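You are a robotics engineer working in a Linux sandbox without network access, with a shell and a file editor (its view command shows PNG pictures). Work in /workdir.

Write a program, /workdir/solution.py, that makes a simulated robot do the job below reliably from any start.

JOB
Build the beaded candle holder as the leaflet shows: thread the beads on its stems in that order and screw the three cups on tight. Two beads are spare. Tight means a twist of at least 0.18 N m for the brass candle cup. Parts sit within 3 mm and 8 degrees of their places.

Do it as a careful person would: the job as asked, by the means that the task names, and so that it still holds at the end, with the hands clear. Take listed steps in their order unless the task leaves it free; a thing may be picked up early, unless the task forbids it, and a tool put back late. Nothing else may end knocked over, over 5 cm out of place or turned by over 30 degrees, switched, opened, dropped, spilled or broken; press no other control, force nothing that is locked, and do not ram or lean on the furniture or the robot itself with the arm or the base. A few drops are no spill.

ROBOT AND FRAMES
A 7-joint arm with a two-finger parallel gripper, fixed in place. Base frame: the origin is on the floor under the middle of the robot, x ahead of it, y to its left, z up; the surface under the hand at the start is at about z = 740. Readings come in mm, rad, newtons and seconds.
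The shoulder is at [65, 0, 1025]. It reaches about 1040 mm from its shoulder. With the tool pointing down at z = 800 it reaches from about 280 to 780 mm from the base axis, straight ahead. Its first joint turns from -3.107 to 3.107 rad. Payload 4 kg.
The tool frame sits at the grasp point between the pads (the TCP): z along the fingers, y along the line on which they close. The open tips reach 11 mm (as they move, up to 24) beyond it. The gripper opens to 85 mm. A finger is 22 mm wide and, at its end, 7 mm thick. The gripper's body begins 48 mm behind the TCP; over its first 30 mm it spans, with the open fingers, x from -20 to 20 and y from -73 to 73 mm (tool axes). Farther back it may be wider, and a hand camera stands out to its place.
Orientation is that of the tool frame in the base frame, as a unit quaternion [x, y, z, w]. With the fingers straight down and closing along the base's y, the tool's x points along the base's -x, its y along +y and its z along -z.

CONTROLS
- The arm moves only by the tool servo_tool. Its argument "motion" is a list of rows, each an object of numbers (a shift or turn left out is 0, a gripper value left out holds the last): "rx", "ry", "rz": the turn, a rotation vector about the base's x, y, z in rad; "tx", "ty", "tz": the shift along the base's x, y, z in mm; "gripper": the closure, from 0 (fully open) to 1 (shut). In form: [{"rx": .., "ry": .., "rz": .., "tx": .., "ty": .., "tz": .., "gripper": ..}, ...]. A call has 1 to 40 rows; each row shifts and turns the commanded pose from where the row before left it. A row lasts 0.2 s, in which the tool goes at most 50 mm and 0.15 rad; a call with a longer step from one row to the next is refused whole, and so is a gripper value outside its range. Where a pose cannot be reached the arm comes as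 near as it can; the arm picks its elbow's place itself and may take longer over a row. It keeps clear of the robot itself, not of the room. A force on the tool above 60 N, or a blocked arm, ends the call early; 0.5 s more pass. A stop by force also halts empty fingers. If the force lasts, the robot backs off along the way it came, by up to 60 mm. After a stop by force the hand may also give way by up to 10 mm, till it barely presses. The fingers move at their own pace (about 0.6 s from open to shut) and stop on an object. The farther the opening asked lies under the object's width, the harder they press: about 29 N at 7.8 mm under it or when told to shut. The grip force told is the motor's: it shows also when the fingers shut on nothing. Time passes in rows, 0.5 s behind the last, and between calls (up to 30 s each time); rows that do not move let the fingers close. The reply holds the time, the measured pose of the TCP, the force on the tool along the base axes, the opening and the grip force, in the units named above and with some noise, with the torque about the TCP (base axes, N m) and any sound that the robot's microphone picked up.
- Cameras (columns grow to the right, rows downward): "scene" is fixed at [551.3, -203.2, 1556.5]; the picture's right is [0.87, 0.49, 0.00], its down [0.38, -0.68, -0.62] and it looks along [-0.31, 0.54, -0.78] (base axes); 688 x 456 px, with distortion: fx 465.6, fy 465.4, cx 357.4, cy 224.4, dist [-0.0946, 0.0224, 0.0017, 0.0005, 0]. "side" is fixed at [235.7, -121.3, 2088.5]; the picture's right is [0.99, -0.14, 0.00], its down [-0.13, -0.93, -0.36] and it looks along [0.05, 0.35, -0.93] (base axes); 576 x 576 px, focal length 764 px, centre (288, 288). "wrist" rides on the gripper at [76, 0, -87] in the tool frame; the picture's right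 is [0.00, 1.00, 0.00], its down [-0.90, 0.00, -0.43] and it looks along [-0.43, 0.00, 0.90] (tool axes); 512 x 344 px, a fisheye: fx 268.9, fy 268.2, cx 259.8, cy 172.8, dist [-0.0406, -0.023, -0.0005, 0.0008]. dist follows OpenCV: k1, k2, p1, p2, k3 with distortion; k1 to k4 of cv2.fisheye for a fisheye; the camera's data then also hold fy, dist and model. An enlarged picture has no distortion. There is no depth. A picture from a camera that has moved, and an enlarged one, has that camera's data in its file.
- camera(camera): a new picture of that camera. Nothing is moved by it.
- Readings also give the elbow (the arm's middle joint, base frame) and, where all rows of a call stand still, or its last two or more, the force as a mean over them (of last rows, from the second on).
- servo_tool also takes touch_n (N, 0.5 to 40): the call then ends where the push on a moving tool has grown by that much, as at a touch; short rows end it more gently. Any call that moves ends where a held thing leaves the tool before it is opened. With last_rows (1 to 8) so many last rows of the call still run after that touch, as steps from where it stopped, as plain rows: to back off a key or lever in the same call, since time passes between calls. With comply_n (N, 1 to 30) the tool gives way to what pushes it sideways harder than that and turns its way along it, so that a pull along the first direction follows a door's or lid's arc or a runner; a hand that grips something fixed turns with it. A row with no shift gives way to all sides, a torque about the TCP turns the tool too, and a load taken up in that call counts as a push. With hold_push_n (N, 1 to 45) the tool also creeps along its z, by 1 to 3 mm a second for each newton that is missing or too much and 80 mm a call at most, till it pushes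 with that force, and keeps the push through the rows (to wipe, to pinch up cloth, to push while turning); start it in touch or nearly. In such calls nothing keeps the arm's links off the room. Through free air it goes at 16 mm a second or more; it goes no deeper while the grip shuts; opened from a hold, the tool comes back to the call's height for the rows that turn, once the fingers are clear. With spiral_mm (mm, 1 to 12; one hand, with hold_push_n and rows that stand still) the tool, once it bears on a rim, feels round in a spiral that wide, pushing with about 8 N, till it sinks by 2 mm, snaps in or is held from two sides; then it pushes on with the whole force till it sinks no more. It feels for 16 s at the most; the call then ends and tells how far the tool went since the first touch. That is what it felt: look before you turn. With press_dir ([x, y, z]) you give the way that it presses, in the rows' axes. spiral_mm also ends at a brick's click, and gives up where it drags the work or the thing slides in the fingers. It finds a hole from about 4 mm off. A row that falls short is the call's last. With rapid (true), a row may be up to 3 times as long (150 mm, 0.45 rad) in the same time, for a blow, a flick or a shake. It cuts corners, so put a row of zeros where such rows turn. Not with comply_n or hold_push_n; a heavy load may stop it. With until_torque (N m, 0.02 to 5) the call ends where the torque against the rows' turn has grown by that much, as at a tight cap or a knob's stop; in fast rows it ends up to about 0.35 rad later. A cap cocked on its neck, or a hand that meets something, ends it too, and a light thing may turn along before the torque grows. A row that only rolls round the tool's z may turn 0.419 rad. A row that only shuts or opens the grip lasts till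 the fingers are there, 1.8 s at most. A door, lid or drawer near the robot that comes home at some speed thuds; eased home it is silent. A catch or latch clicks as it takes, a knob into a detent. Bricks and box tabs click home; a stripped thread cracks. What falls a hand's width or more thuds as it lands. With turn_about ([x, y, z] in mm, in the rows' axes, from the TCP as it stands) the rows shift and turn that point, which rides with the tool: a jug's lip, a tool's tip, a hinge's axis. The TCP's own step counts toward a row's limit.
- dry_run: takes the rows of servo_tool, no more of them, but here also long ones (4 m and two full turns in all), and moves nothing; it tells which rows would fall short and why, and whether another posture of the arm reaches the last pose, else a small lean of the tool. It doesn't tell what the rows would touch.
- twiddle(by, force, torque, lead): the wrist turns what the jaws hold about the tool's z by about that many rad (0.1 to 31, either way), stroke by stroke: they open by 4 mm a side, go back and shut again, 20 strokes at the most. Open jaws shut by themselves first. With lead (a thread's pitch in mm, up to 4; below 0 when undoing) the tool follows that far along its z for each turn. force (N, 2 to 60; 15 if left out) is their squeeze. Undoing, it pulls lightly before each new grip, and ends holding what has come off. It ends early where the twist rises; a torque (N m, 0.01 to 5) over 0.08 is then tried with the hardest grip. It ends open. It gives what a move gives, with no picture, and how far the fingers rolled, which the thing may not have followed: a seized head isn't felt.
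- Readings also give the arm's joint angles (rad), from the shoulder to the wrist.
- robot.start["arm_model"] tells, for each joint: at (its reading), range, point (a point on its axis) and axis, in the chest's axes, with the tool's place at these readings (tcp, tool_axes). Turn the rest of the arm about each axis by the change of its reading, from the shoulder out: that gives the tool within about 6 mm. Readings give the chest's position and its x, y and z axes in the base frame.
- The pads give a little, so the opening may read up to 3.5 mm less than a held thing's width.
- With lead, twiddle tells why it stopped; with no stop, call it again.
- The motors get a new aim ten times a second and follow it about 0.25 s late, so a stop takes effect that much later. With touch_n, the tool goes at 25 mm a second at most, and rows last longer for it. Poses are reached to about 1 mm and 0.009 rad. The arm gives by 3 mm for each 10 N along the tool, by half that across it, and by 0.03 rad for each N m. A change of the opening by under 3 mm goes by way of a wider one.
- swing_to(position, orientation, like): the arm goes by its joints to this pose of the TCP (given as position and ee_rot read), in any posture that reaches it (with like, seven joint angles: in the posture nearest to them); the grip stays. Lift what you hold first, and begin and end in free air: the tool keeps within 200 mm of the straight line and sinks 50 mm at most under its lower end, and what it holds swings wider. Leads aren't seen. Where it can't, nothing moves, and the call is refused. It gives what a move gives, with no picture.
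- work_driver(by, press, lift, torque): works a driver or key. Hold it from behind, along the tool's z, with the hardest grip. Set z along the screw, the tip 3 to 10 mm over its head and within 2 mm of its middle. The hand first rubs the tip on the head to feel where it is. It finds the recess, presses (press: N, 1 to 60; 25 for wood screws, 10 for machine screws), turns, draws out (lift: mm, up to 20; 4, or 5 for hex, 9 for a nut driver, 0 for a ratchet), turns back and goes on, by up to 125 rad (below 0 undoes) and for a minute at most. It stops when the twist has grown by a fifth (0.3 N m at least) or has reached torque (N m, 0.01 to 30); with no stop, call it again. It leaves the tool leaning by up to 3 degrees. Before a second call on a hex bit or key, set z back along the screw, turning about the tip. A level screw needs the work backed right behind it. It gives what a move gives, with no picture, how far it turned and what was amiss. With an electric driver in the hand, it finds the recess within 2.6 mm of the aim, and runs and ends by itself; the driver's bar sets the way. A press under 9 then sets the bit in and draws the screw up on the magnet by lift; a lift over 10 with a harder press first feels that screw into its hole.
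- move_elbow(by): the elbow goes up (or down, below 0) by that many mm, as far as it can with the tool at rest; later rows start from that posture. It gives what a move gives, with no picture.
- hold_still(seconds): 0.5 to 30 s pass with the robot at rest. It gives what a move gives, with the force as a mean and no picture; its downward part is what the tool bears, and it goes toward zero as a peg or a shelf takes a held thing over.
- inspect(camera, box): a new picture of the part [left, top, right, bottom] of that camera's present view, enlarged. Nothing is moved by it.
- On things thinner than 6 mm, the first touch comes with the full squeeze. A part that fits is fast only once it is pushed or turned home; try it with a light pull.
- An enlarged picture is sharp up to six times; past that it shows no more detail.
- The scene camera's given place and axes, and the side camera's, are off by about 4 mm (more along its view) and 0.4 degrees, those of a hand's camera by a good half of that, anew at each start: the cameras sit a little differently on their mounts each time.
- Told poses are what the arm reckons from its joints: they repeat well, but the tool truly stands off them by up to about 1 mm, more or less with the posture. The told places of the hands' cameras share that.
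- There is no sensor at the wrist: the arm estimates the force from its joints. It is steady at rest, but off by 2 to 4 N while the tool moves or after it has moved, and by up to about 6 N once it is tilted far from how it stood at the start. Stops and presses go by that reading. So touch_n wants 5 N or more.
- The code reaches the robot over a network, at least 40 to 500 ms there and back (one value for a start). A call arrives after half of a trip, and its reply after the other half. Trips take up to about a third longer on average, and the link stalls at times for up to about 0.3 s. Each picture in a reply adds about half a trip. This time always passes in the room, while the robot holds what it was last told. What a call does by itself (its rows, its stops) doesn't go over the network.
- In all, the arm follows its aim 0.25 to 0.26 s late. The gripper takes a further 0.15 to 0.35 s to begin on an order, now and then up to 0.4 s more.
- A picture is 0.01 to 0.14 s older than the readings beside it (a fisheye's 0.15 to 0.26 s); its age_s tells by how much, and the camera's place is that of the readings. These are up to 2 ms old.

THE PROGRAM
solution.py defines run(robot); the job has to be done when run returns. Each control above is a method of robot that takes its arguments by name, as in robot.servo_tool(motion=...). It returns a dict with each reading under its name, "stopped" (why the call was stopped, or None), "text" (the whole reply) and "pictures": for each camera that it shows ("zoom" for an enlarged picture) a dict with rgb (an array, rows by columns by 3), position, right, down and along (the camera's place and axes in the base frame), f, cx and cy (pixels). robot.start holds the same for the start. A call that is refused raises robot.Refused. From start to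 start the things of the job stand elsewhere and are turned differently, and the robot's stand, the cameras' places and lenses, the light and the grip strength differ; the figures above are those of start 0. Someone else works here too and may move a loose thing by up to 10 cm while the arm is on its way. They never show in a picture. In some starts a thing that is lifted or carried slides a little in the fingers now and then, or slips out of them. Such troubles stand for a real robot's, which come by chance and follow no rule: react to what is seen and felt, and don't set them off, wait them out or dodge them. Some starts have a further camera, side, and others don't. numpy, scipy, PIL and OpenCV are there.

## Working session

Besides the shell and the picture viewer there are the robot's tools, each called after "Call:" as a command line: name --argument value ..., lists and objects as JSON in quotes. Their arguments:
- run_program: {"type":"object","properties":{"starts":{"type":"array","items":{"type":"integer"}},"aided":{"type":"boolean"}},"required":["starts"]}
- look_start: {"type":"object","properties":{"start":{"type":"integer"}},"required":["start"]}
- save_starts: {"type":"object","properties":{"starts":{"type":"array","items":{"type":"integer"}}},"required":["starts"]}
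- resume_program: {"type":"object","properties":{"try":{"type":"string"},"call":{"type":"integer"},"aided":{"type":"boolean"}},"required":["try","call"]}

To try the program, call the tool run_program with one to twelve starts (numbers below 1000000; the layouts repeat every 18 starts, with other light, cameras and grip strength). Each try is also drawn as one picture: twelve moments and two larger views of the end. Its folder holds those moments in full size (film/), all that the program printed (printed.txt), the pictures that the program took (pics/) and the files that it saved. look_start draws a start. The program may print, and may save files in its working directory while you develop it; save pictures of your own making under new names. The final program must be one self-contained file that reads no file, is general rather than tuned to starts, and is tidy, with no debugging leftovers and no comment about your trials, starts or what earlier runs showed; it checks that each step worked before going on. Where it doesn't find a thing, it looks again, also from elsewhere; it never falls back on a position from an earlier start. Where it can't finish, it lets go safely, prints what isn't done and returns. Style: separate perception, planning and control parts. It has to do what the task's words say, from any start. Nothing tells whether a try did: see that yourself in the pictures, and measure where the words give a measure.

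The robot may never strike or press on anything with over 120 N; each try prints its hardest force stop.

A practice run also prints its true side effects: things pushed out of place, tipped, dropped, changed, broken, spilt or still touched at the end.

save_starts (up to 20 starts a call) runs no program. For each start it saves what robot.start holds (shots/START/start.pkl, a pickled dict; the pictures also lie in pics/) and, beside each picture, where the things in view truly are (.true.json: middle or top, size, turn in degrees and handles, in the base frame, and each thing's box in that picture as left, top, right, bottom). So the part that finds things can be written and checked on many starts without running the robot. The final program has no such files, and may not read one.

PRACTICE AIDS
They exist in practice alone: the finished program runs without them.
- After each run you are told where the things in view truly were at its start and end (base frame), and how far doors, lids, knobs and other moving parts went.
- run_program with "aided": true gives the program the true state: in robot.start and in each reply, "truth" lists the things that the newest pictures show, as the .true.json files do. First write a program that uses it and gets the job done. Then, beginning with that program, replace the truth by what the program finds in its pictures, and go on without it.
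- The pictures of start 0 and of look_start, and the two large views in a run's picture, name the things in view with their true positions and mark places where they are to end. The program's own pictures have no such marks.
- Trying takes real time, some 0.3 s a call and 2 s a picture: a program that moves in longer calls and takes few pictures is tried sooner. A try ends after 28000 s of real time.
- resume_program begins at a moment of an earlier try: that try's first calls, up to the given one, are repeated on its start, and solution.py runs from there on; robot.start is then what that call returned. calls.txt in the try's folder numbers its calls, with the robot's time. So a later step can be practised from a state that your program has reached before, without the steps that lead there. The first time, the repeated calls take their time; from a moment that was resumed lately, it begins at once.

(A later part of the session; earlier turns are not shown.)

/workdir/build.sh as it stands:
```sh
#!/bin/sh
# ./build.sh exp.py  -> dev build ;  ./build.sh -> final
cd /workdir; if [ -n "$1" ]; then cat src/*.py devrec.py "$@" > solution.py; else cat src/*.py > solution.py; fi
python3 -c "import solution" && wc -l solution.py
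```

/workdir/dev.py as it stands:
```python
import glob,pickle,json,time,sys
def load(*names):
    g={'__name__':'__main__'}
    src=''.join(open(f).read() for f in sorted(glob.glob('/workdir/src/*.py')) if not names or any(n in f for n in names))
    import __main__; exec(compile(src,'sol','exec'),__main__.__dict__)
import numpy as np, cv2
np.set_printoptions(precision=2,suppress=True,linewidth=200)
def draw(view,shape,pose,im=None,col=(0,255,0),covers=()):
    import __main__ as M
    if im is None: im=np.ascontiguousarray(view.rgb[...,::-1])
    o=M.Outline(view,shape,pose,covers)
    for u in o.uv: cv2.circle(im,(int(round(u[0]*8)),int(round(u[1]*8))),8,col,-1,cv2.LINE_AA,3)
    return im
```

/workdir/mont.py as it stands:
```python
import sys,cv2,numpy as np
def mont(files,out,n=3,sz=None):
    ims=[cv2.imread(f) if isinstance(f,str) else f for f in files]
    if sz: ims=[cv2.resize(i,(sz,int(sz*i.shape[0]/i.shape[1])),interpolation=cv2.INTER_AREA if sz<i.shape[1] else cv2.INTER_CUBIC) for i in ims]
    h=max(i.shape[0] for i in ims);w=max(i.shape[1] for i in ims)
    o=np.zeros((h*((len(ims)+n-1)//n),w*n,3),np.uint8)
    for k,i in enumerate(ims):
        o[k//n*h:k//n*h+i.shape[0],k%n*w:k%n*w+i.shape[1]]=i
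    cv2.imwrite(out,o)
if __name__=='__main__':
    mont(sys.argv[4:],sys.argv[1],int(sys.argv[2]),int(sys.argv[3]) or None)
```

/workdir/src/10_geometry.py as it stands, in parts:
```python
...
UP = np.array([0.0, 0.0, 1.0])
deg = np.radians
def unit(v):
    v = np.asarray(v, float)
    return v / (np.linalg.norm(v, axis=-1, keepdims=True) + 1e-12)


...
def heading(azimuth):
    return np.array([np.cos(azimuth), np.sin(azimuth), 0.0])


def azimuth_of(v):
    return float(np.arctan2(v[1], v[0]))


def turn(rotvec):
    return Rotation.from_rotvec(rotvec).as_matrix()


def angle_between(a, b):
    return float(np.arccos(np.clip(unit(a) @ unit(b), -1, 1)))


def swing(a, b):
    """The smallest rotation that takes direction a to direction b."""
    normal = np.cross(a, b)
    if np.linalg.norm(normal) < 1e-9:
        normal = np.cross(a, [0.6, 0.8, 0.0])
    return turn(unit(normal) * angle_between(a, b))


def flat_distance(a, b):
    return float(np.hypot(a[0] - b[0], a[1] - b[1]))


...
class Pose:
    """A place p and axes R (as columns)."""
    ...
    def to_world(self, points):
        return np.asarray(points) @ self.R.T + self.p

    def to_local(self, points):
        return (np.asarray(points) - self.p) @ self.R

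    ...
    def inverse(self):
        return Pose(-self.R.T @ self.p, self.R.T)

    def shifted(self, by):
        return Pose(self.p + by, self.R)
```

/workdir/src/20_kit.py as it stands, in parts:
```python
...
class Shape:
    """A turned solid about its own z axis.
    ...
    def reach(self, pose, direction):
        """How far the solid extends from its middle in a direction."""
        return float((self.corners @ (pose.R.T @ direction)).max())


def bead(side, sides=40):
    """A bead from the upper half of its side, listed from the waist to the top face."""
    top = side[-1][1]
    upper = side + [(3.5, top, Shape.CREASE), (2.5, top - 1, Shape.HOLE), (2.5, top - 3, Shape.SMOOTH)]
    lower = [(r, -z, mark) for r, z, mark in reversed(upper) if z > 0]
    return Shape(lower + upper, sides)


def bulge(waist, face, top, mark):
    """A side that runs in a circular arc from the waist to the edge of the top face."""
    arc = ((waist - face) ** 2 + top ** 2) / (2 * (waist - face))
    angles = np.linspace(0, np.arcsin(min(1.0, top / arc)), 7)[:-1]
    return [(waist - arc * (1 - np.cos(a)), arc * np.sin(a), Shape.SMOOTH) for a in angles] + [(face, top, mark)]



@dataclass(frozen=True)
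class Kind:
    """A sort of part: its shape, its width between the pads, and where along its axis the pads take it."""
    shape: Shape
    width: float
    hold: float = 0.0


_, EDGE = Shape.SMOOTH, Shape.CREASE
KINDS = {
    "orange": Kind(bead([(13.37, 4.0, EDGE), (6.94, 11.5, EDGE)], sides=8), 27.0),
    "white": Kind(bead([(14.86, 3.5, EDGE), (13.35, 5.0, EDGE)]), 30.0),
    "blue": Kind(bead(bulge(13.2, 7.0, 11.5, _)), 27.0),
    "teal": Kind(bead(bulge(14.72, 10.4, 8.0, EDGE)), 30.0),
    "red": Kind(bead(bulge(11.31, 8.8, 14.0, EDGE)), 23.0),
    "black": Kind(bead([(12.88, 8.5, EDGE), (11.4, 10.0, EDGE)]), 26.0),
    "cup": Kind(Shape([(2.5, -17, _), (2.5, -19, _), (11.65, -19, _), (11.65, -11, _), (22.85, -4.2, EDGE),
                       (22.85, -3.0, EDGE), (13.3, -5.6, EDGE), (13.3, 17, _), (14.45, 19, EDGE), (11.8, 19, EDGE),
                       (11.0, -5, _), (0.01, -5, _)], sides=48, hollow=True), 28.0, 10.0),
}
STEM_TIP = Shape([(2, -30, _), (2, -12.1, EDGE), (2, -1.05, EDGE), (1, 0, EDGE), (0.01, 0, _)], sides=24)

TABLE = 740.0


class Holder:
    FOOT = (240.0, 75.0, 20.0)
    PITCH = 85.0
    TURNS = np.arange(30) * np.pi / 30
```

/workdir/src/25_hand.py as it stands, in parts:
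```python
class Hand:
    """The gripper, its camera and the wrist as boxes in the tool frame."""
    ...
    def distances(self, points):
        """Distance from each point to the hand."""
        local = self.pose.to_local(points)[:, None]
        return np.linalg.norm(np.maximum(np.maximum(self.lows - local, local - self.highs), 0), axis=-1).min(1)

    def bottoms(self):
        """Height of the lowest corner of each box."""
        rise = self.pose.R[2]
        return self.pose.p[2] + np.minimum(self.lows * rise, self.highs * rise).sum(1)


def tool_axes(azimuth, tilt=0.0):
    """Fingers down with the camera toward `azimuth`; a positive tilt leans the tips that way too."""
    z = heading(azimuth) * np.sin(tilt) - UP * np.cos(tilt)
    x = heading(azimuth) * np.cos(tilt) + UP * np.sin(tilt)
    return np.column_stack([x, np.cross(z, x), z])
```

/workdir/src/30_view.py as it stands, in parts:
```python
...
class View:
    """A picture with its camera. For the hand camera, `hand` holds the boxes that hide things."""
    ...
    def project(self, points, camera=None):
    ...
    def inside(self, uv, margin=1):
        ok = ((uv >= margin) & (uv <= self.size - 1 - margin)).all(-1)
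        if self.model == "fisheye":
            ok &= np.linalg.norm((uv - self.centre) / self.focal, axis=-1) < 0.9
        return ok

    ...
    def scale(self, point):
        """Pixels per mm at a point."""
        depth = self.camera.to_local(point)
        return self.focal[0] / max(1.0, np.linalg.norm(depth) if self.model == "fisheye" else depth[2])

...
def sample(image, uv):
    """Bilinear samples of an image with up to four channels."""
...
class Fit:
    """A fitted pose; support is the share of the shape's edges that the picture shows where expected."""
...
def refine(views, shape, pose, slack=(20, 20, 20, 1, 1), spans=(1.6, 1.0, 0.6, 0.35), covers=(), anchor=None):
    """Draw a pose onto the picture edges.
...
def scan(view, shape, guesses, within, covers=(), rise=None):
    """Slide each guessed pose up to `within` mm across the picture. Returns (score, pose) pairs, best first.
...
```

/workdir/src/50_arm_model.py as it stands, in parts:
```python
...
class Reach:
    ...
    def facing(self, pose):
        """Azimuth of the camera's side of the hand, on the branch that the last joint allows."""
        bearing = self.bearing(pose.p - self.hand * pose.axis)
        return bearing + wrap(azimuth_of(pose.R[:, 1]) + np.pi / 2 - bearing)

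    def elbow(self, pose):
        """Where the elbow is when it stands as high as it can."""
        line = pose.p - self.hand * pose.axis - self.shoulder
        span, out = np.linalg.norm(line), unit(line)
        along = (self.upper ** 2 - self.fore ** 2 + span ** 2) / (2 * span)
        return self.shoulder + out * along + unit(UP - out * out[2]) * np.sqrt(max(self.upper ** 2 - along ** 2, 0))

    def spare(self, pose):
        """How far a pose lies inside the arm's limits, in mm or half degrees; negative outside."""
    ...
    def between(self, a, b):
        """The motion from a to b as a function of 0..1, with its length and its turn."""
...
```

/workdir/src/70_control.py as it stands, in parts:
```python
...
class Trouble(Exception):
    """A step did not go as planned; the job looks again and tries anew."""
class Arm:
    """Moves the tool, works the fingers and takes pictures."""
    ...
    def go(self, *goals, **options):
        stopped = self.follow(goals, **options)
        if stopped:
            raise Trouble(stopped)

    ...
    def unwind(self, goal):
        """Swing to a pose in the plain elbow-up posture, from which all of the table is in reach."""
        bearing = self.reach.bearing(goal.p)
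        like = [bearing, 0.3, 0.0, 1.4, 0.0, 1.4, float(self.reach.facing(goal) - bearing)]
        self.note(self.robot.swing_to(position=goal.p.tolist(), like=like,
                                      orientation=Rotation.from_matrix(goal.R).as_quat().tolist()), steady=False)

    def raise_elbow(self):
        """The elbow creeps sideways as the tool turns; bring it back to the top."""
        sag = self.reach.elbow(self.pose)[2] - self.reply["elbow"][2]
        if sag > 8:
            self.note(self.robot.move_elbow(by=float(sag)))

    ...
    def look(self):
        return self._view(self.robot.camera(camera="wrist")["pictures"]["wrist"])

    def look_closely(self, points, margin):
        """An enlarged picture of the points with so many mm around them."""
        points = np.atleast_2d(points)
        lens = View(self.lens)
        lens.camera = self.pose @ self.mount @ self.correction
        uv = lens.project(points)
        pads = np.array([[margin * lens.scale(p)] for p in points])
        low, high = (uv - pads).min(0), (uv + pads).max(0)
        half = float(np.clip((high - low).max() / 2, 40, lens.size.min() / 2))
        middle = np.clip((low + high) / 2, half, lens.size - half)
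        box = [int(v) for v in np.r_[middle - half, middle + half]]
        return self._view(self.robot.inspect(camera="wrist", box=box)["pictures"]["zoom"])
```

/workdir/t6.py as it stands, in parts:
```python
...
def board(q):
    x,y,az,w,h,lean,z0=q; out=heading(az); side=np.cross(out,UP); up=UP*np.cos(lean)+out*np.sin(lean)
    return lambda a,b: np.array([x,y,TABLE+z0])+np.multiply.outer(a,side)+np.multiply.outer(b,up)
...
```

View /workdir/v/a.png

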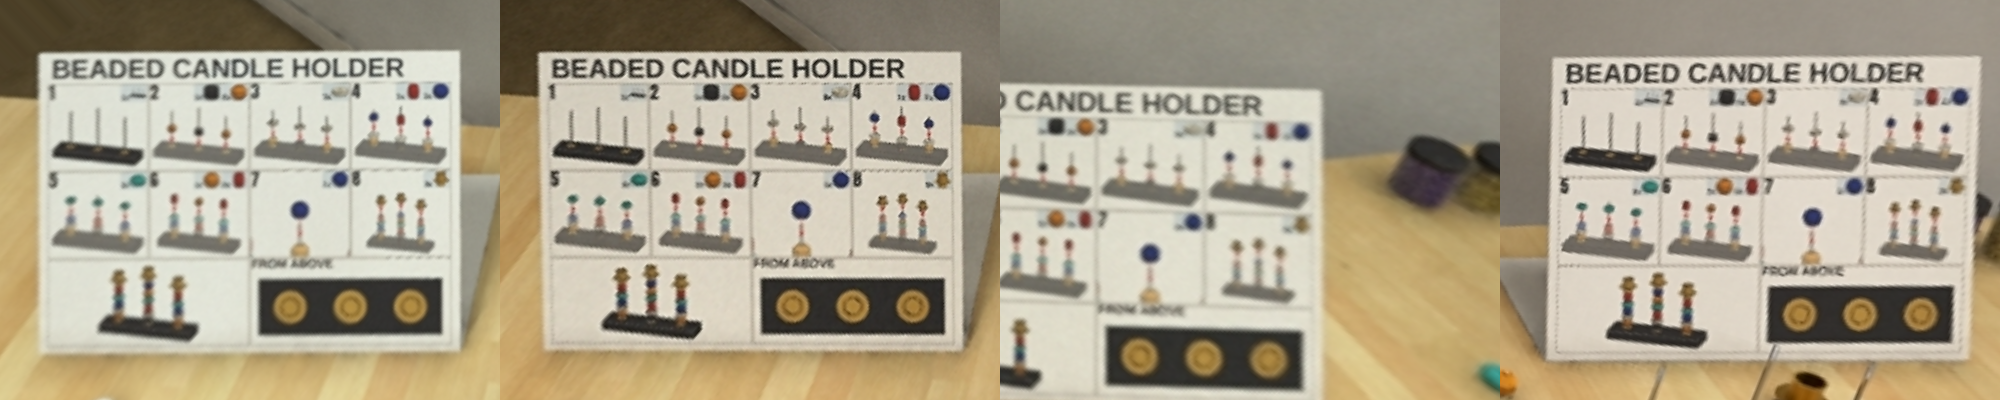

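```bash
cd /workdir && python3 - <<'E'
p='src/20_kit.py'; s=open(p).read()
s=s[:s.index('@dataclass(frozen=True)')]
s+='''@dataclass(frozen=True)
class Kind:
    """A sort of part. Along its axis, the pads take it at `hold` and the finger tips stay above `floor`."""
    shape: Shape
    width: float
    hold: float
    floor: float

    @property
    def ball(self):
        return float(np.linalg.norm(self.shape.corners, axis=1).max())


SOFT, EDGE = Shape.SMOOTH, Shape.CREASE
KINDS = {
    "orange": Kind(bead([(13.37, 4.0, EDGE), (6.94, 11.5, EDGE)], sides=8), 27.0, 0.0, -11.5),
    "white": Kind(bead([(14.86, 3.5, EDGE), (13.35, 5.0, EDGE)]), 30.0, 1.5, -5.0),
    "blue": Kind(bead(bulge(13.2, 7.0, 11.5, SOFT)), 27.0, 0.0, -11.5),
    "teal": Kind(bead(bulge(14.72, 10.4, 8.0, EDGE)), 30.0, 0.0, -8.0),
    "red": Kind(bead(bulge(11.31, 8.8, 14.0, EDGE)), 23.0, 0.0, -14.0),
    "black": Kind(bead([(12.88, 8.5, EDGE), (11.4, 10.0, EDGE)]), 26.0, 0.0, -10.0),
    "green": Kind(bead(bulge(13.2, 7.0, 11.5, SOFT)), 27.0, 0.0, -11.5),
    "pink": Kind(bead(bulge(14.72, 10.4, 8.0, EDGE)), 30.0, 0.0, -8.0),
    "cup": Kind(Shape([(2.5, -17, SOFT), (2.5, -19, SOFT), (11.65, -19, SOFT), (11.65, -11, SOFT),
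                       (22.85, -4.2, EDGE), (22.85, -3.0, EDGE), (13.3, -5.6, EDGE), (13.3, 17, SOFT),
                       (14.45, 19, EDGE), (11.8, 19, EDGE), (11.0, -5, SOFT), (0.01, -5, SOFT)], hollow=True),
                28.0, 17.0, -2.0),
}
STEM_TIP = Shape([(2, -20, SOFT), (2, -12.1, EDGE), (2, -1.05, EDGE), (1, 0, EDGE), (0.01, 0, SOFT)], sides=24)

# The leaflet's steps: what goes on the left, middle and right stem. The green and the pink bead are spare.
STEPS = [("orange", "black", "orange"),
         ("white", "white", "white"),
         ("blue", "red", "blue"),
         ("teal", "teal", "teal"),
         ("red", "orange", "red"),
         (None, "blue", None),
         ("cup", "cup", "cup")]

TABLE, MAT = 740.0, 5.0
FOOT = (240.0, 75.0, 20.0)
STEM_PITCH, STEM_HEIGHTS, COLLAR_HEIGHT = 85.0, (140.0, 160.0, 140.0), 30.0
THREAD_PITCH, CUP_LEAD_IN = 0.7, 8.0
BOARD, BOARD_LEAN = (420.0, 297.0), deg(30)
BOARD_PANEL = (9.0, 192.0, 16.0, 70.0)


@dataclass(eq=False)
class Part:
    """A loose or held part; `detail` is the resolution, in pixels per mm, at which it was seen."""
    name: str
    pose: Pose
    detail: float = 0.0
    failures: int = 0

    @property
    def kind(self):
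        return KINDS[self.name]


def grid(xs, ys, height=0.0):
    x, y = np.meshgrid(xs, ys)
    return np.stack([x, y, np.full(x.shape, height)], -1)


def balls_at(points, radius):
    points = np.reshape(points, (-1, 3))
    return np.column_stack([points, np.full(len(points), radius)])


class Bench:
    """What is known to stand on the table.

    The holder's frame lies on the table, with x along the row of stems and y away from the robot.
    """

    def __init__(self):
        self.level = TABLE
        self.holder = self.board = None
        self.tips = []
        self.stacks = ([], [], [])
        self.parts = []

    def set_holder(self, pose):
        self.holder = Pose(np.r_[pose.p[:2], self.level], pose.R)
        self.tips = [self.holder.to_world([(i - 1) * STEM_PITCH, 0, height]) for i, height in enumerate(STEM_HEIGHTS)]

    def stack_top(self, stem, count=None):
        filled = sum(KINDS[name].shape.height for name in self.stacks[stem][:count])
        return self.tips[stem][2] - STEM_HEIGHTS[stem] + COLLAR_HEIGHT + filled

    def seat(self, stem, name, count=None):
        """The place of a part that lies on so many others of a stack."""
        return Pose(np.r_[self.tips[stem][:2], self.stack_top(stem, count) + KINDS[name].shape.height / 2])

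    def on_foot(self, points, margin=0.0):
        return (np.abs(self.holder.to_local(points)[..., :2]) < np.array(FOOT[:2]) / 2 + margin).all(-1)

    def stem_balls(self, stem):
        tip = self.tips[stem]
        top = self.stack_top(stem, 0)
        balls = [balls_at([tip - UP * down for down in np.arange(1, tip[2] - top, 5)], 3.0),
                 balls_at(np.r_[tip[:2], top - 10], 13.0)]
        balls += [balls_at(self.seat(stem, name, i).p, KINDS[name].ball + 1) for i, name in enumerate(self.stacks[stem])]
        return np.vstack(balls)

    def board_balls(self):
        if self.board is None:
            return np.zeros((0, 4))
        face = grid(np.linspace(-1, 1, 18) * (BOARD[0] / 2 - 8), np.linspace(8, BOARD[1] - 8, 13), -9.0)
        return balls_at(self.board.to_world(face), 20.0)

    def balls(self, without=None):
        """Everything that stands on the table, as balls (x, y, z, radius)."""
        if self.holder is None:
            return np.zeros((0, 4))
        foot = grid(np.linspace(-1, 1, 25) * (FOOT[0] / 2 - 5), np.linspace(-1, 1, 8) * (FOOT[1] / 2 - 5), FOOT[2] - 6)
        loose = [balls_at(part.pose.p, part.kind.ball + 1.5) for part in self.parts if part is not without]
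        return np.vstack([balls_at(self.holder.to_world(foot), 8.0), self.board_balls(), *loose,
                          *map(self.stem_balls, range(3))])
'''
open(p,'w').write(s)
p='src/25_hand.py'; s=open(p).read()
s=s.replace('''    def bottoms(self):''','''    def wireframes(self, margin):
        """Points on and in each box that the hand camera can see."""
        shares = np.array(list(itertools.product(np.linspace(0, 1, 4), repeat=3)))
        return [self.pose.to_world(low - margin + shares * (high - low + 2 * margin))
                for low, high in zip(self.lows[:self.fingers + 2], self.highs[:self.fingers + 2])]

    def bottoms(self):''')
open(p,'w').write(s)
E
cat > src/35_fixtures.py <<'E'


def log_colours(view, points):
    """Logarithms of red, green and blue at the points, and whether the picture holds each point."""
    uv = view.project(points)
    shown = view.inside(uv) & ((points - view.camera.p) @ view.camera.axis > 20)
    return np.log(sample(view.rgb, uv).astype(np.float32) + 10), shown


def blocked(view, points, balls=()):
    """Whether the hand or one of the balls covers each point in the picture."""
    mask = np.zeros(view.rgb.shape[:2], np.uint8)
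    for frame in view.hand.wireframes(2.5) if view.hand else ():
        cv2.fillConvexPoly(mask, cv2.convexHull(np.clip(view.project(frame), -4000, 4000).astype(np.int32)), 255)
    for *centre, radius in balls:
        if (centre - view.camera.p) @ view.camera.axis > radius:
            at = np.clip(view.project(np.array(centre)), -4000, 4000).astype(int)
            cv2.circle(mask, tuple(at.tolist()), int(radius * view.scale(centre) + 1.5), 255, -1)
    return sample(mask, view.project(points)) > 0


def holder_candidates(view, centre, span, step):
    """Where the view shows a dark slab with three brass collars on wood: (score, pose) pairs, best first."""
    offsets = np.arange(-span, span + 1, step)
    cells = grid(centre[0] + offsets, centre[1] + offsets, TABLE + FOOT[2] - 3)
    colours, shown = log_colours(view, cells)
    shown &= ~blocked(view, cells)
    if not shown.any():
        return []
    light = colours[..., :2].mean(-1)
    dark = (np.clip((np.percentile(light[shown], 80) - light - 0.45) / 0.4, 0, 1) * shown).astype(np.float32)
    warm = (np.clip((colours[..., 0] - colours[..., 2] - 0.15) / 0.15, 0, 1) * shown * (1 - dark)).astype(np.float32)
    patch = grid(*[np.arange(-(165 // step), 165 // step + 1) * step] * 2)
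    angles = np.arange(0, np.pi, deg(step))
    scores = []
    for angle in angles:
        along, across, _ = np.abs(np.moveaxis(patch @ turn(angle * UP), -1, 0))
        beyond = np.maximum(along - FOOT[0] / 2, across - FOOT[1] / 2)
        collar = np.hypot(np.minimum(along, np.abs(along - STEM_PITCH)), across)
        top, around, brass = (mask.astype(np.float32) / mask.sum() for mask in
                              ((beyond < -1) & (collar > 13), (beyond > 3) & (beyond < 24), collar < 9))
        scores.append(0.7 * cv2.filter2D(dark, -1, top - 0.8 * around) + cv2.filter2D(warm, -1, 0.15 * (around + brass)))
    scores = np.array(scores)
    best, candidates = scores.max(0), []
    for _ in range(3):
        at = np.unravel_index(best.argmax(), best.shape)
        axes = turn(angles[scores[:, at[0], at[1]].argmax()] * UP)
        if axes[:, 1] @ cells[at] < 0:
            axes = turn(np.pi * UP) @ axes
        candidates.append((float(best[at]), Pose(cells[at], axes)))
        best = np.where(np.linalg.norm(cells - cells[at], axis=-1) < 120, -1, best)
    return candidates


def find_board(views, holder):
    """The leaflet's board behind the holder, and how well its white sheet and dark panel match (up to 1).

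    Its frame lies at the middle of the lower edge, with y up the sheet and z toward the reader.
    """
    def pose(q):
        return holder @ Pose(np.array([q[0], q[1], 6.0]), turn(deg(q[2]) * UP) @ turn([np.pi / 2 - BOARD_LEAN, 0, 0]))

    def matcher(step):
        cells = grid(np.arange(-45, BOARD[0] + 45, step) - BOARD[0] / 2, np.arange(-40, BOARD[1] + 40, step)).reshape(-1, 3)
        x, y, _ = cells.T
        left, right, low, high = BOARD_PANEL
        sheet = (np.abs(x) < BOARD[0] / 2) & (y > 0) & (y < BOARD[1])
        model = np.where((x > left) & (x < right) & (y > low) & (y < high), -1.5, np.where(sheet, 1.0, 0.0))

        def match(q):
            total = count = 0.0
            for view in views:
                colours, shown = log_colours(view, pose(q).to_world(cells))
                if shown.sum() > 30:
                    a, b = colours[shown, 2] - colours[shown, 2].mean(), model[shown] - model[shown].mean()
                    total += shown.sum() * (a @ b) / (np.linalg.norm(a) * np.linalg.norm(b) + 1e-6)
                    count += shown.sum()
            return total / max(count, len(cells))
        return match

    guess = np.array(max(itertools.product(range(-300, 301, 30), range(90, 331, 20), (-20, -10, 0, 10, 20)),
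                         key=matcher(22.0)), float)
    match = matcher(5.0)
    best = minimize(lambda q: -match(q), guess, method="Nelder-Mead",
                    options=dict(initial_simplex=np.vstack([guess, guess + np.diag([15, 10, 5])]), xatol=0.3, fatol=1e-3))
    return pose(best.x), -best.fun


def fit_tip(view, guess, within, covers=(), slack=20.0):
    """A stem's tip near a guess whose height is trusted."""
    starts = [Pose(guess + 0.6 * within * offset) for offset in [0, *map(heading, np.arange(6) * np.pi / 3)]]
    poses = [pose for _, pose in scan(view, STEM_TIP, starts, within / 2, covers, UP)[:4]]
    return max((refine([view], STEM_TIP, pose, (slack, slack, 0.05, 0.002, 1), (1.0, 0.6, 0.35), covers, Pose(guess))
                for pose in poses), key=lambda fit: fit.support, default=Fit(Pose(guess)))


def calibrate(sightings):
    """The hand camera's error of mounting and the place of one point, from (view, fitted point) pairs."""
    def misses(q):
        correction, rows = Pose(q[:3], turn(q[3:6])), []
        for view, fitted in sightings:
            expected, seen = (view.told @ correction).to_local(q[6:]), view.camera.to_local(fitted)
            rows.append((expected[:2] - seen[:2] / seen[2] * expected[2]) / 0.25)
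        return np.r_[np.ravel(rows), q[:3] / 2.5, q[3:6] / 0.004]

    start = np.r_[np.zeros(6), np.median([fitted for _, fitted in sightings], axis=0)]
    q = least_squares(misses, start, loss="soft_l1", f_scale=1.5, x_scale="jac").x
    return Pose(q[:3], turn(q[3:6])), q[6:]
E
cat > t5.py <<'E'
from dev import *; load()
from mont import mont
ims=[];out={}
for i in range(18):
    s=pickle.load(open(f'shots/{i}/start.pkl','rb')); t=time.time()
    v=View(s['pictures']['scene']); c=holder_candidates(v,np.zeros(2),900,6); H=Pose(np.r_[c[0][1].p[:2],740],c[0][1].R); t1=time.time()
    V=[v]
    if i in (3,4,6,16): V+=[View(l['pic']) for l in pickle.load(open(f'runs/007_start{i}/log.pkl','rb'))][2:3]
    b,m=find_board(V,H); print(i,H.p,[round(x[0],2) for x in c],H.to_local(b.p),round(np.degrees(azimuth_of(H.R.T@b.R[:,0])),1),round(m,2),round(t1-t,1),round(time.time()-t1,1))
    g=grid(np.arange(-250,250.,2),np.arange(350,-50,-2.)); ims.append(sample(v.rgb,v.project(b.to_world(g)))[...,::-1]); out[i]=(H,b)
mont(ims,'v/a.png',6); pickle.dump(out,open('base.pkl','wb'))
E
python3 t5.py
```

```text
0 [294. 504. 740.] [0.81, 0.58, 0.52] [-51.11 149.67   6.  ] 5.4 0.66 0.4 0.2
1 [366. 444. 740.] [0.75, 0.53, 0.47] [-98.38 177.9    6.  ] 21.7 0.64 0.4 0.2
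2 [570. 192. 740.] [0.81, 0.63, 0.51] [-86.36 177.06   6.  ] 0.8 0.69 0.4 0.2
3 [570. 360. 740.] [0.86, 0.52, 0.51] [ 84.47 176.67   6.  ] 5.3 0.69 0.4 0.4
4 [438. 510. 740.] [0.82, 0.55, 0.49] [147.73 169.39   6.  ] 2.2 0.68 0.4 0.5
5 [366. 432. 740.] [0.75, 0.49, 0.49] [-51.8  183.43   6.  ] -13.9 0.69 0.4 0.2
6 [576. 138. 740.] [0.83, 0.56, 0.5] [-118.48  178.46    6.  ] -9.7 0.68 0.4 0.5
7 [414. 540. 740.] [0.82, 0.63, 0.57] [ 61.48 174.91   6.  ] -10.5 0.68 0.4 0.2
8 [378. 504. 740.] [0.73, 0.56, 0.54] [-116.08  213.96    6.  ] 4.1 0.67 0.4 0.2
9 [372. 498. 740.] [0.73, 0.56, 0.55] [-47.24 186.76   6.  ] -2.2 0.67 0.4 0.2
10 [372. 510. 740.] [0.69, 0.53, 0.52] [  4.56 180.56   6.  ] 4.8 0.66 0.4 0.2
11 [372. 438. 740.] [0.75, 0.57, 0.54] [ 84.55 164.92   6.  ] 3.2 0.67 0.4 0.2
12 [384. 426. 740.] [0.79, 0.52, 0.48] [-126.7   183.93    6.  ] -3.0 0.65 0.4 0.2
13 [384. 474. 740.] [0.85, 0.51, 0.49] [ 47.49 181.12   6.  ] 7.1 0.7 0.4 0.2
14 [294. 516. 740.] [0.81, 0.53, 0.5] [-50.28 219.41   6.  ] -4.2 0.72 0.4 0.2
15 [378. 432. 740.] [0.8, 0.49, 0.47] [-40.4  180.93   6.  ] -7.5 0.66 0.4 0.2
16 [372. 426. 740.] [0.63, 0.51, 0.51] [109.16 185.84   6.  ] 1.9 0.6 0.4 0.5
17 [324. 480. 740.] [0.64, 0.54, 0.52] [ 25.34 191.02   6.  ] -6.5 0.68 0.4 0.2
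```

View /workdir/v/a.png

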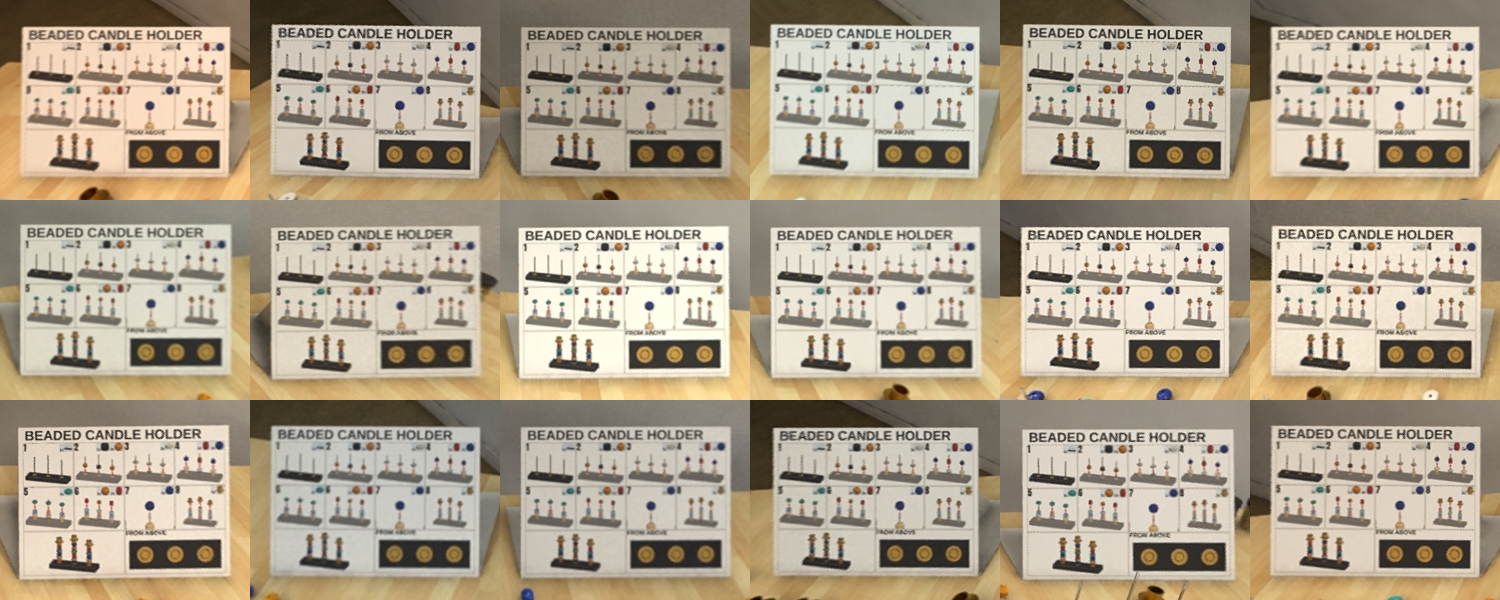

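```bash
cd /workdir && cat > src/55_planner.py <<'E'


@dataclass
class Grasp:
    pose: Pose
    width: float
    opening: float
    cost: float = 0.0

    @property
    def hover(self):
        return self.pose.shifted(-50 * self.pose.axis)


@dataclass
class Threading:
    """The tool's axes that hold a part upright over a stem, and how deep the stem may enter before it is let go."""
    axes: np.ndarray
    held: Part
    tip: np.ndarray
    depth: float = 0.0
    cost: float = 0.0

    def at(self, depth):
        """The tool's pose when the tip is so far inside the part."""
        middle = self.tip + UP * (self.held.kind.shape.height / 2 - depth)
        return Pose(middle - self.axes @ self.held.pose.p, self.axes)

    def viewing(self, camera):
        """A pose beside the tip, from which the camera (given in the tool frame) sees both tip and part."""
        shape, outward = self.held.kind.shape, heading(azimuth_of(self.axes[:, 1]) + np.pi / 2)
        sight = self.axes @ (self.held.pose.p - camera)
        lean = np.arctan2(sight @ outward, -sight[2])
        back = (self.held.kind.ball + 9) / np.cos(lean) + (14 + shape.height / 2) * np.tan(lean)
        return self.at(-14).shifted(-outward * float(np.clip(back, 8, 45)))


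class Planner:
    """Chooses poses and paths that the arm reaches and that keep the hand off everything on the bench."""
    TILTS = np.radians([0, 10, -10, 20, -20, 28, 36, 43, 50])
    LYING_TILTS = np.radians([0, 20, 30, 40, 48, 55, -20, -30, -36, -42])
    MARGIN = 14.0

    def __init__(self, reach, bench, camera):
        self.reach, self.bench, self.camera = reach, bench, camera

    def clearance(self, pose, opening, balls, held=None):
        """The gap between the hand, forearm and held part, and the balls; for the hand's body also the table."""
        hand = Hand(pose, opening)
        gap = hand.bottoms()[4:].min() - self.bench.level - MAT
        near = balls[np.linalg.norm(balls[:, :3] - (pose.p - 150 * pose.axis), axis=1) < 270]
        if len(near):
            gap = min(gap, (hand.distances(near[:, :3]) - near[:, 3]).min())
            if held:
                gaps = np.linalg.norm(near[:, :3] - pose.to_world(held.pose.p), axis=1) - near[:, 3] - held.kind.ball
                gap = min(gap, gaps.min())
        if len(balls):
            wrist = pose.p - self.reach.hand * pose.axis
            forearm = self.reach.elbow(pose) - wrist
            share = np.clip((balls[:, :3] - wrist) @ forearm / (forearm @ forearm), 0, 1)
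            gap = min(gap, (np.linalg.norm(balls[:, :3] - wrist - share[:, None] * forearm, axis=1) - balls[:, 3]).min() - 65)
        return float(gap)

    def is_free(self, pose, opening=85.0, held=None):
        return self.reach.spare(pose) > 4 and self.clearance(pose, opening, self.bench.balls(), held) > self.MARGIN

    def route(self, start, goal, opening, held=None):
        """The poses to go through, the goal being the last, or None."""
        balls = self.bench.balls()
        ends = [(pose, self.clearance(pose, opening, balls, held), min(0, self.reach.spare(pose))) for pose in (start, goal)]
        checked = {}

        def allowed(pose):
            away = [np.linalg.norm(pose.p - end.p) for end, _, _ in ends]
            margin = min(self.MARGIN, *(gap - 2.5 + 0.15 * d for d, (_, gap, _) in zip(away, ends)))
            slack = min(0, *(spare - 3 + 0.05 * d for d, (_, _, spare) in zip(away, ends)))
            return self.reach.spare(pose) >= slack and self.clearance(pose, opening, balls, held) >= margin

        def open_way(a, b):
            if (id(a), id(b)) not in checked:
                at, length, angle = self.reach.between(a, b)
                shares = np.linspace(0, 1, int(max(length / 10, angle / 0.07)) + 2)
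                checked[id(a), id(b)] = all(allowed(at(s)) for s in np.r_[shares[::4], shares])
            return checked[id(a), id(b)]

        def exits(pose):
            lifts = [UP * (self.bench.level + height - pose.p[2]) for height in (130, 190, 250, 340)]
            moves = [lift for lift in lifts if lift[2] > 10] + [-pose.axis * back for back in (40, 120, 220)]
            return [[]] + [[pose.shifted(move)] for move in moves]

        def effort(path):
            legs = [self.reach.between(a, b) for a, b in zip([start] + path, path)]
            return sum(max(length, 250 * angle) + 70 for _, length, angle in legs)

        hubs = [[]] + [[self.lookout(self.reach.bearing(pose.p), radius, height)]
                       for pose in (start, goal) for radius, height in ((520, 250), (470, 360))]
        hubs += [hubs[1] + hubs[3], hubs[2] + hubs[4]]
        paths = [a + hub + b + [goal] for a, hub, b in itertools.product(exits(start), hubs, exits(goal))]
        paths.sort(key=lambda path: sum(np.linalg.norm(a.p - b.p) + 70 for a, b in zip([start] + path, path)))
        return next((path for path in paths if all(open_way(a, b) for a, b in zip([start] + path, path))), None)

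    def lookout(self, bearing, radius, height, tilt=0.0):
        place = self.reach.shoulder + heading(bearing) * radius
        return Pose(np.r_[place[:2], self.bench.level + height], tool_axes(bearing, tilt))

    def views_of(self, point, distance, turns, tilts, opening=85.0, held=None):
        """Free poses that have the point so far from the camera, a little above the middle of the picture."""
        ahead = self.camera + distance * heading(0) * -np.sin(deg(17)) + distance * UP * np.cos(deg(17))
        for swivel, tilt in itertools.product(turns, tilts):
            axes = tool_axes(self.reach.bearing(point) + deg(swivel), deg(tilt))
            pose = Pose(point - axes @ ahead, axes)
            if self.is_free(pose, opening, held):
                yield pose

    def _pinch(self, axes, contact, width, floors):
        """The tool's pose that has the contact well inside the pads and the finger tips above the floors."""
        tip = Hand.tip(width)
        spots = grid(np.arange(-7, 8.0), [0.0])[0, :, None] + UP * (tip - np.arange(1.0, 17.5, 0.5))[:, None]
        corners = np.array([(x, y * (width / 2 + 9), tip) for x in (-11, 11) for y in (-1, 1)])
        free = np.ones(spots.shape[:2], bool)
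        for point, normal in floors:
            free &= (contact - point) @ normal - spots @ (axes.T @ normal) + (corners @ (axes.T @ normal)).min() >= 1.9
        if not free.any():
            return None, 0.0
        inset = tip - spots[..., 2]
        hold = np.where(free, 1 / (1.6 / (11 - np.abs(spots[..., 0])) + 1 / inset) - 0.08 * np.abs(spots[..., 0]), -9)
        best = np.unravel_index(hold.argmax(), hold.shape)
        return Pose(contact - axes @ spots[best], axes), float(hold[best])

    def _pinches(self, part):
        """Ways to take a part between the pads, before any look at the things around it."""
        kind, pose = part.kind, part.pose
        bearing, table = self.reach.bearing(pose.p), (UP * self.bench.level, UP)
        if pose.axis[2] > np.cos(deg(35)):
            floors = [table, (pose.to_world(UP * kind.floor), pose.axis)]
            ways = [(swing(UP, pose.axis) @ tool_axes(bearing + swivel, tilt), kind.hold, kind.width)
                    for swivel in np.radians(np.arange(-135, 136, 15)) for tilt in self.TILTS]
        else:
            floors = [table, (pose.p - UP * kind.shape.reach(pose, -UP), UP)]
            along = azimuth_of(pose.axis)
            ways = [(tool_axes(along + swivel, tilt), kind.hold, kind.width)
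                    for swivel in np.radians([0, 180, 8, -8, 172, -172]) for tilt in self.LYING_TILTS]
            if part.name != "cup" and abs(pose.axis[2]) < 0.3:
                ways += [(tool_axes(along + swivel, tilt), 0.0, kind.shape.height)
                         for swivel in (np.pi / 2, -np.pi / 2) for tilt in self.TILTS]
        for axes, hold, width in ways:
            tool, firmness = self._pinch(axes, pose.to_world(UP * hold), width, floors)
            if tool and min(self.reach.spare(tool), self.reach.spare(tool.shifted(-50 * tool.axis))) > 3:
                swivel = abs(self.reach.facing(tool) - bearing)
                yield Grasp(tool, width, width + 16, swivel / deg(50) + angle_between(tool.axis, -UP) / deg(12)
                            + max(0.0, 2.5 - firmness) + max(0.0, 15 - self.reach.spare(tool)) / 5)

    def grasp(self, part, stem, present=None):
        """The best way to take a part that is to go on a stem; a hand that is already `present` is rather kept."""
        balls, best, onward = self.bench.balls(without=part), None, {}
        grasps = list(self._pinches(part))
        if present:
            for grasp in grasps:
                grasp.cost += min(1.0, Rotation.from_matrix(present.R.T @ grasp.pose.R).magnitude() / deg(12))
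        for grasp in sorted(grasps, key=lambda grasp: grasp.cost):
            if best and grasp.cost >= best.cost:
                break
            way = [grasp.pose.shifted(-back * grasp.pose.axis) for back in (0, 12, 25, 50)]
            for spread in (16, 10):
                gap = min(self.clearance(pose, grasp.width + spread, balls) for pose in way)
                if gap > 5:
                    break
            if gap < 1:
                continue
            held = Part(part.name, upended(part.name, grasp.pose.inverse() @ part.pose))
            key = tuple(np.round(held.pose.axis, 1))
            if key not in onward:
                threading = self.threading(held, stem)
                onward[key] = threading.cost if threading else 7 + self.landing_cost(held)
            grasp.opening = grasp.width + spread
            grasp.cost += onward[key] + max(0.0, 12 - gap) ** 2 / 12 + (16 - spread) / 6
            if best is None or grasp.cost < best.cost:
                best = grasp
        return best

    def threading(self, held, stem):
        """How to bring a held part down a stem, or None if it lies too askew in the fingers."""
        axis, shape, tip = held.pose.axis, held.kind.shape, self.bench.tips[stem]
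        tilt = np.arctan2(axis[0], -axis[2])
        if held.name == "cup":
            if angle_between(axis, -UP) > deg(4) or np.hypot(*held.pose.p[:2]) > 2.5:
                return None
        elif not deg(-44) < tilt < deg(57) or abs(axis[1]) > np.sin(deg(18)):
            return None
        top, balls = self.bench.stack_top(stem), self.bench.balls()
        on_stem = np.linalg.norm(balls[:, :2] - tip[:2], axis=1) < 1
        balls = balls[~(on_stem & (balls[:, 3] > 5) & (balls[:, 2] > top - 30))]
        opening, best = held.kind.width + 14, None
        for swivel in sorted(np.radians(np.arange(-120, 121, 15)), key=abs):
            cost = abs(swivel) / deg(60) + max(0.0, -tilt - deg(15)) / deg(8) + max(0.0, tilt - deg(35)) / deg(10)
            if best and cost >= best.cost:
                break
            axes = tool_axes(azimuth_of(self.bench.holder.R[:, 1]) + swivel, tilt)
            plan = Threading(swing(axes @ axis, UP) @ axes, held, tip)
            lowest = Hand(plan.at(0), held.kind.width).bottoms()[:2].min()
            deepest = CUP_LEAD_IN + 2 if held.name == "cup" else min(52.0, tip[2] - top - 2, lowest - top - 2)
            gap = min(self.clearance(plan.viewing(self.camera), opening, balls), self.clearance(plan.at(0), opening, balls))
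            for depth in np.linspace(deepest / 6, deepest, 6):
                deeper = self.clearance(plan.at(depth), opening, balls)
                if deeper < 4:
                    break
                plan.depth, gap = float(depth), min(gap, deeper)
            spare = min(self.reach.spare(pose) for pose in (plan.viewing(self.camera), plan.at(-45), plan.at(plan.depth)))
            if gap < 4 or spare < 3 or plan.depth < min(deepest - 0.1, shape.height + 2):
                continue
            plan.cost = cost + (deepest - plan.depth) / 15 + max(0.0, 10 - gap) / 4 + max(0.0, 15 - spare) / 8
            if best is None or plan.cost < best.cost:
                best = plan
        return best

    @staticmethod
    def _landing(held):
        """The tool's tilt for putting a held part down, and by how much the part then misses standing upright."""
        axis = held.pose.axis
        tilt = float(np.clip(np.arctan2(axis[0], -axis[2]), deg(-40), deg(54)))
        return tilt, angle_between(tool_axes(0, tilt) @ axis, UP)

    def landing_cost(self, held):
        tilt, askew = self._landing(held)
        return 25.0 if askew > deg(20) else abs(tilt) / deg(40) + askew / deg(3)

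    def landing(self, held, spots, present):
        """The tool's pose that stands a held part on one of the spots, else lays it there pointing at the robot."""
        tilt, askew = self._landing(held)
        standing = askew < deg(32 if held.name == "cup" else 22) or abs(tilt) < deg(30) and askew < deg(40)
        balls, options = self.bench.balls(), []
        for spot, swivel in itertools.product(spots, np.radians(np.arange(-135, 136, 22.5))):
            bearing = self.reach.bearing(spot)
            axes = tool_axes(bearing + swivel, tilt if standing else 0.0)
            axis = axes @ held.pose.axis
            if standing:
                axes = swing(axis, unit(UP + heading(azimuth_of(axes[:, 0])) * (axis @ heading(azimuth_of(axes[:, 0])))
                                        * (abs(tilt) > deg(39)))) @ axes
            elif held.name != "cup":
                axes = swing(axis, unit(axis * [1, 1, 0])) @ axes
            part = Pose(np.zeros(3), axes @ held.pose.R)
            pose = Pose(spot + UP * held.kind.shape.reach(part, -UP) - axes @ held.pose.p, axes)
            pose = pose.shifted(UP * max(0.0, spot[2] + 1 - Hand(pose, held.kind.width).bottoms().min()))
            spare = min(self.reach.spare(pose), self.reach.spare(pose.shifted(UP * 50)))
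            if spare > 8:
                crosswise = 0.0 if standing else 4 * abs(np.cross(part.axis, heading(bearing))[2])
                options.append((abs(swivel) / deg(60) + flat_distance(spot, present.p) / 400 + crosswise
                                + abs(self.reach.radius(spot) - 570) / 80, len(options), pose))
        for _, _, pose in sorted(options):
            way = (pose, pose.shifted(UP * 30), pose.shifted(-50 * pose.axis))
            if min(self.clearance(p, held.kind.width + 16, balls, held) for p in way) > 9:
                return pose
        return None


def upended(name, pose):
    """A bead is the same from both ends: in the tool frame, let its axis point toward the hand."""
    if name != "cup" and pose.axis[2] > 0:
        return Pose(pose.p, pose.R @ turn([np.pi, 0, 0]))
    return pose
E
cat > src/80_job.py <<'E'

# ======================================================================================
# The job
# ======================================================================================

class Job:
    def __init__(self, robot):
        self.arm, self.bench = Arm(robot), Bench()
        self.planner = Planner(self.arm.reach, self.bench, self.arm.mount.p)
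        self.held = None

    def travel(self, goal, opening=None):
        arm = self.arm
        path = self.planner.route(arm.command, goal, max(arm.opening, opening or 0), self.held)
        if path is None:
            raise Trouble("no free way")
        arm.go(*path, opening=opening, rest=1)
        arm.raise_elbow()

    def find_holder(self):
        """Find the holder and the leaflet's board from high above, led by the room's camera."""
        arm, bench, planner = self.arm, self.bench, self.planner
        room = arm.look_at_room()
        leads = [pose.p for score, pose in holder_candidates(room, np.zeros(2), 900, 6) if score > 0.4]
        bearings = [arm.reach.bearing(lead) for lead in leads] + list(arm.reach.bearing(arm.pose.p) + np.radians([0, -50, 50, -100, 100]))
        for bearing in bearings:
            arm.unwind(planner.lookout(bearing, 480, 350, deg(15)))
            view = arm.look()
            for score, pose in holder_candidates(view, planner.lookout(bearing, 600, 0).p, 420, 3):
                board, match = find_board([room, view], Pose(np.r_[pose.p[:2], bench.level], pose.R))
                print('holder',score,pose.p,match)
                if score > 0.5 and match > 0.45:
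                    bench.set_holder(pose)
                    bench.board = board
                    return view
        raise Trouble("the holder is not to be seen")

    def measure_stems(self):
        """Look at the middle stem's tip from several sides to true up the hand camera, then at the outer tips."""
        arm, bench = self.arm, self.bench
        sightings = []
        for swivel, tilt in ((0, 0), (-70, 0), (-70, 35), (0, 35), (70, 35), (70, 0), (0, -12)):
            guess = np.median([seen for _, seen in sightings], axis=0) if sightings else bench.tips[1]
            pose = Pose(guess + UP * 50, tool_axes(arm.reach.bearing(guess) + deg(swivel), deg(tilt)))
            if self.planner.is_free(pose):
                self.travel(pose)
                view = arm.look_closely(guess, 20)
                fit = fit_tip(view, guess, 10)
                print('tip',swivel,tilt,fit.pose.p-bench.tips[1],fit.support)
                if fit.support > 0.5:
                    sightings.append((view, fit.pose.p))
        if len(sightings) < 4:
            raise Trouble("the middle stem is not to be seen")
        arm.correction, middle = calibrate(sightings)
        print('cal',arm.correction.p,np.degrees(Rotation.from_matrix(arm.correction.R).as_rotvec()),middle)
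        bench.level = middle[2] - STEM_HEIGHTS[1]
        bench.set_holder(Pose(middle, bench.holder.R))
        tips = list(bench.tips)
        for stem in (0, 2):
            self.travel(Pose(tips[stem] + UP * 60, tool_axes(azimuth_of(bench.holder.R[:, 1]))))
            fit = fit_tip(arm.look_closely(tips[stem], 20), tips[stem], 9)
            print('tip',stem,fit.pose.p-tips[stem],fit.support,np.linalg.norm(fit.pose.p[:2]-middle[:2]))
            tips[stem] = fit.pose.p
        bench.set_holder(Pose(middle, turn(azimuth_of(tips[2] - tips[0]) * UP)))

    def survey(self):
        for along in (-400, -200, 0, 200, 400):
            point = self.bench.holder.to_world([along, 0, 0])
            pose = next(self.planner.views_of(point, 350, (0,), (15, 25, 35, 45)), None)
            print('survey',along,pose and pose.p)
            if pose:
                self.travel(pose)
                self.arm.look()
E
python3 - <<'E'
p='/workdir/src/70_control.py'; s=open(p).read()
s=s.replace('''    def look_closely(''','''    def look_at_room(self):
        return View(self.robot.camera(camera="scene")["pictures"]["scene"])

    def look_closely(''')
open(p,'w').write(s)
p='/workdir/src/55_planner.py'; s=open(p).read()
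a=s.index("        def effort(path):"); b=s.index("        hubs = [[]]")
s=s[:a]+s[b:]
open(p,'w').write(s)
E
cat > devrec.py <<'E'

import sys, pickle, time
class Rec:
    def __init__(s,robot):
        s._r=robot; s.start=robot.start; s.Refused=robot.Refused; s.log=[]; s.last=robot.start; s.tag=''; s.n=0; s.state=lambda:None
    def __getattr__(s,k):
        f=getattr(s._r,k)
        def g(**a):
            s.n+=1
            r=f(**a)
            if 'position' in r: s.last=r
            if r.get('stopped') or r.get('heard') or k=='twiddle': print(f'   [{s.n} {k} t={r["time"]}]',r.get('stopped'),'|',r.get('heard'),'|',r['position'],r['wrist_force'],r['opening'],r.get('fingers rolled',''))
            for c,p in r.get('pictures',{}).items():
                p=dict(p); p['rgb']=cv2.imencode('.jpg',np.ascontiguousarray(p['rgb'][...,::-1]),[1,97,cv2.IMWRITE_JPEG_SAMPLING_FACTOR,cv2.IMWRITE_JPEG_SAMPLING_FACTOR_444])[1].ravel()
                s.log.append(dict(pic=p,cam=c,tag=s.tag,n=s.n,truth=r.get('truth'),state=s.state(),reply={k:v for k,v in s.last.items() if k not in('pictures','truth','arm_model','text')}))
            return r
        return g
    def save(s): pickle.dump(s.log,open('log.pkl','wb')); sys.stdout.flush()
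def dump(job):
    b=job.bench; P=lambda p:p and (p.p,p.R)
    return dict(level=b.level,holder=P(b.holder),board=P(b.board),tips=list(b.tips),stacks=[list(x) for x in b.stacks],parts=[(p.name,P(p.pose),p.detail) for p in b.parts],cor=P(job.arm.correction),held=job.held and (job.held.name,P(job.held.pose)))
E
cat > exp.py <<'E'
def run(robot):
    sys.stdout=open('log.txt','w'); robot=Rec(robot); np.set_printoptions(precision=2,suppress=True,linewidth=200)
    j=Job(robot); robot.state=lambda:dump(j)
    try:
        j.find_holder(); j.measure_stems(); j.survey()
        robot.servo_tool(motion=[{'gripper':1}]); print('grip',robot.last['grasp_force'], 'time',robot.last['time'])
    except Exception:
        import traceback; traceback.print_exc(file=sys.stdout)
    robot.save()
E
cat >> dev.py <<'E'
def loadlog(run):
    L=pickle.load(open(run+'/log.pkl','rb'))
    return L
def viewof(l,state=None):
    import __main__ as M
    p=dict(l['pic']); 
    if p['rgb'].ndim==1: p['rgb']=np.ascontiguousarray(cv2.imdecode(p['rgb'],1)[...,::-1])
    st=state or l['state']; r=l['reply']
    if l['cam'] in('scene','side'): return M.View(p)
    return M.View(p,M.Pose(*st['cor']),M.Hand(toolof(l),r['opening']))
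def toolof(l):
    import __main__ as M
    r=l['reply']; return M.Pose(np.array(r['position']),M.Rotation.from_quat(r['ee_rot']).as_matrix())
def benchof(st):
    import __main__ as M
    b=M.Bench(); b.level=st['level']; b.holder=M.Pose(*st['holder']); b.board=M.Pose(*st['board']); b.tips=list(st['tips']); b.stacks=tuple(list(x) for x in st['stacks'])
    b.parts=[M.Part(n,M.Pose(*p),d) for n,p,d in st['parts']]; return b
def truthof(i):
    t=json.load(open(f'/workdir/shots/{i%18}/pics/000_scene.true.json'))
    return t if isinstance(t,list) else t['things']
E
./build.sh exp.py
```

```text
1208 solution.py
```

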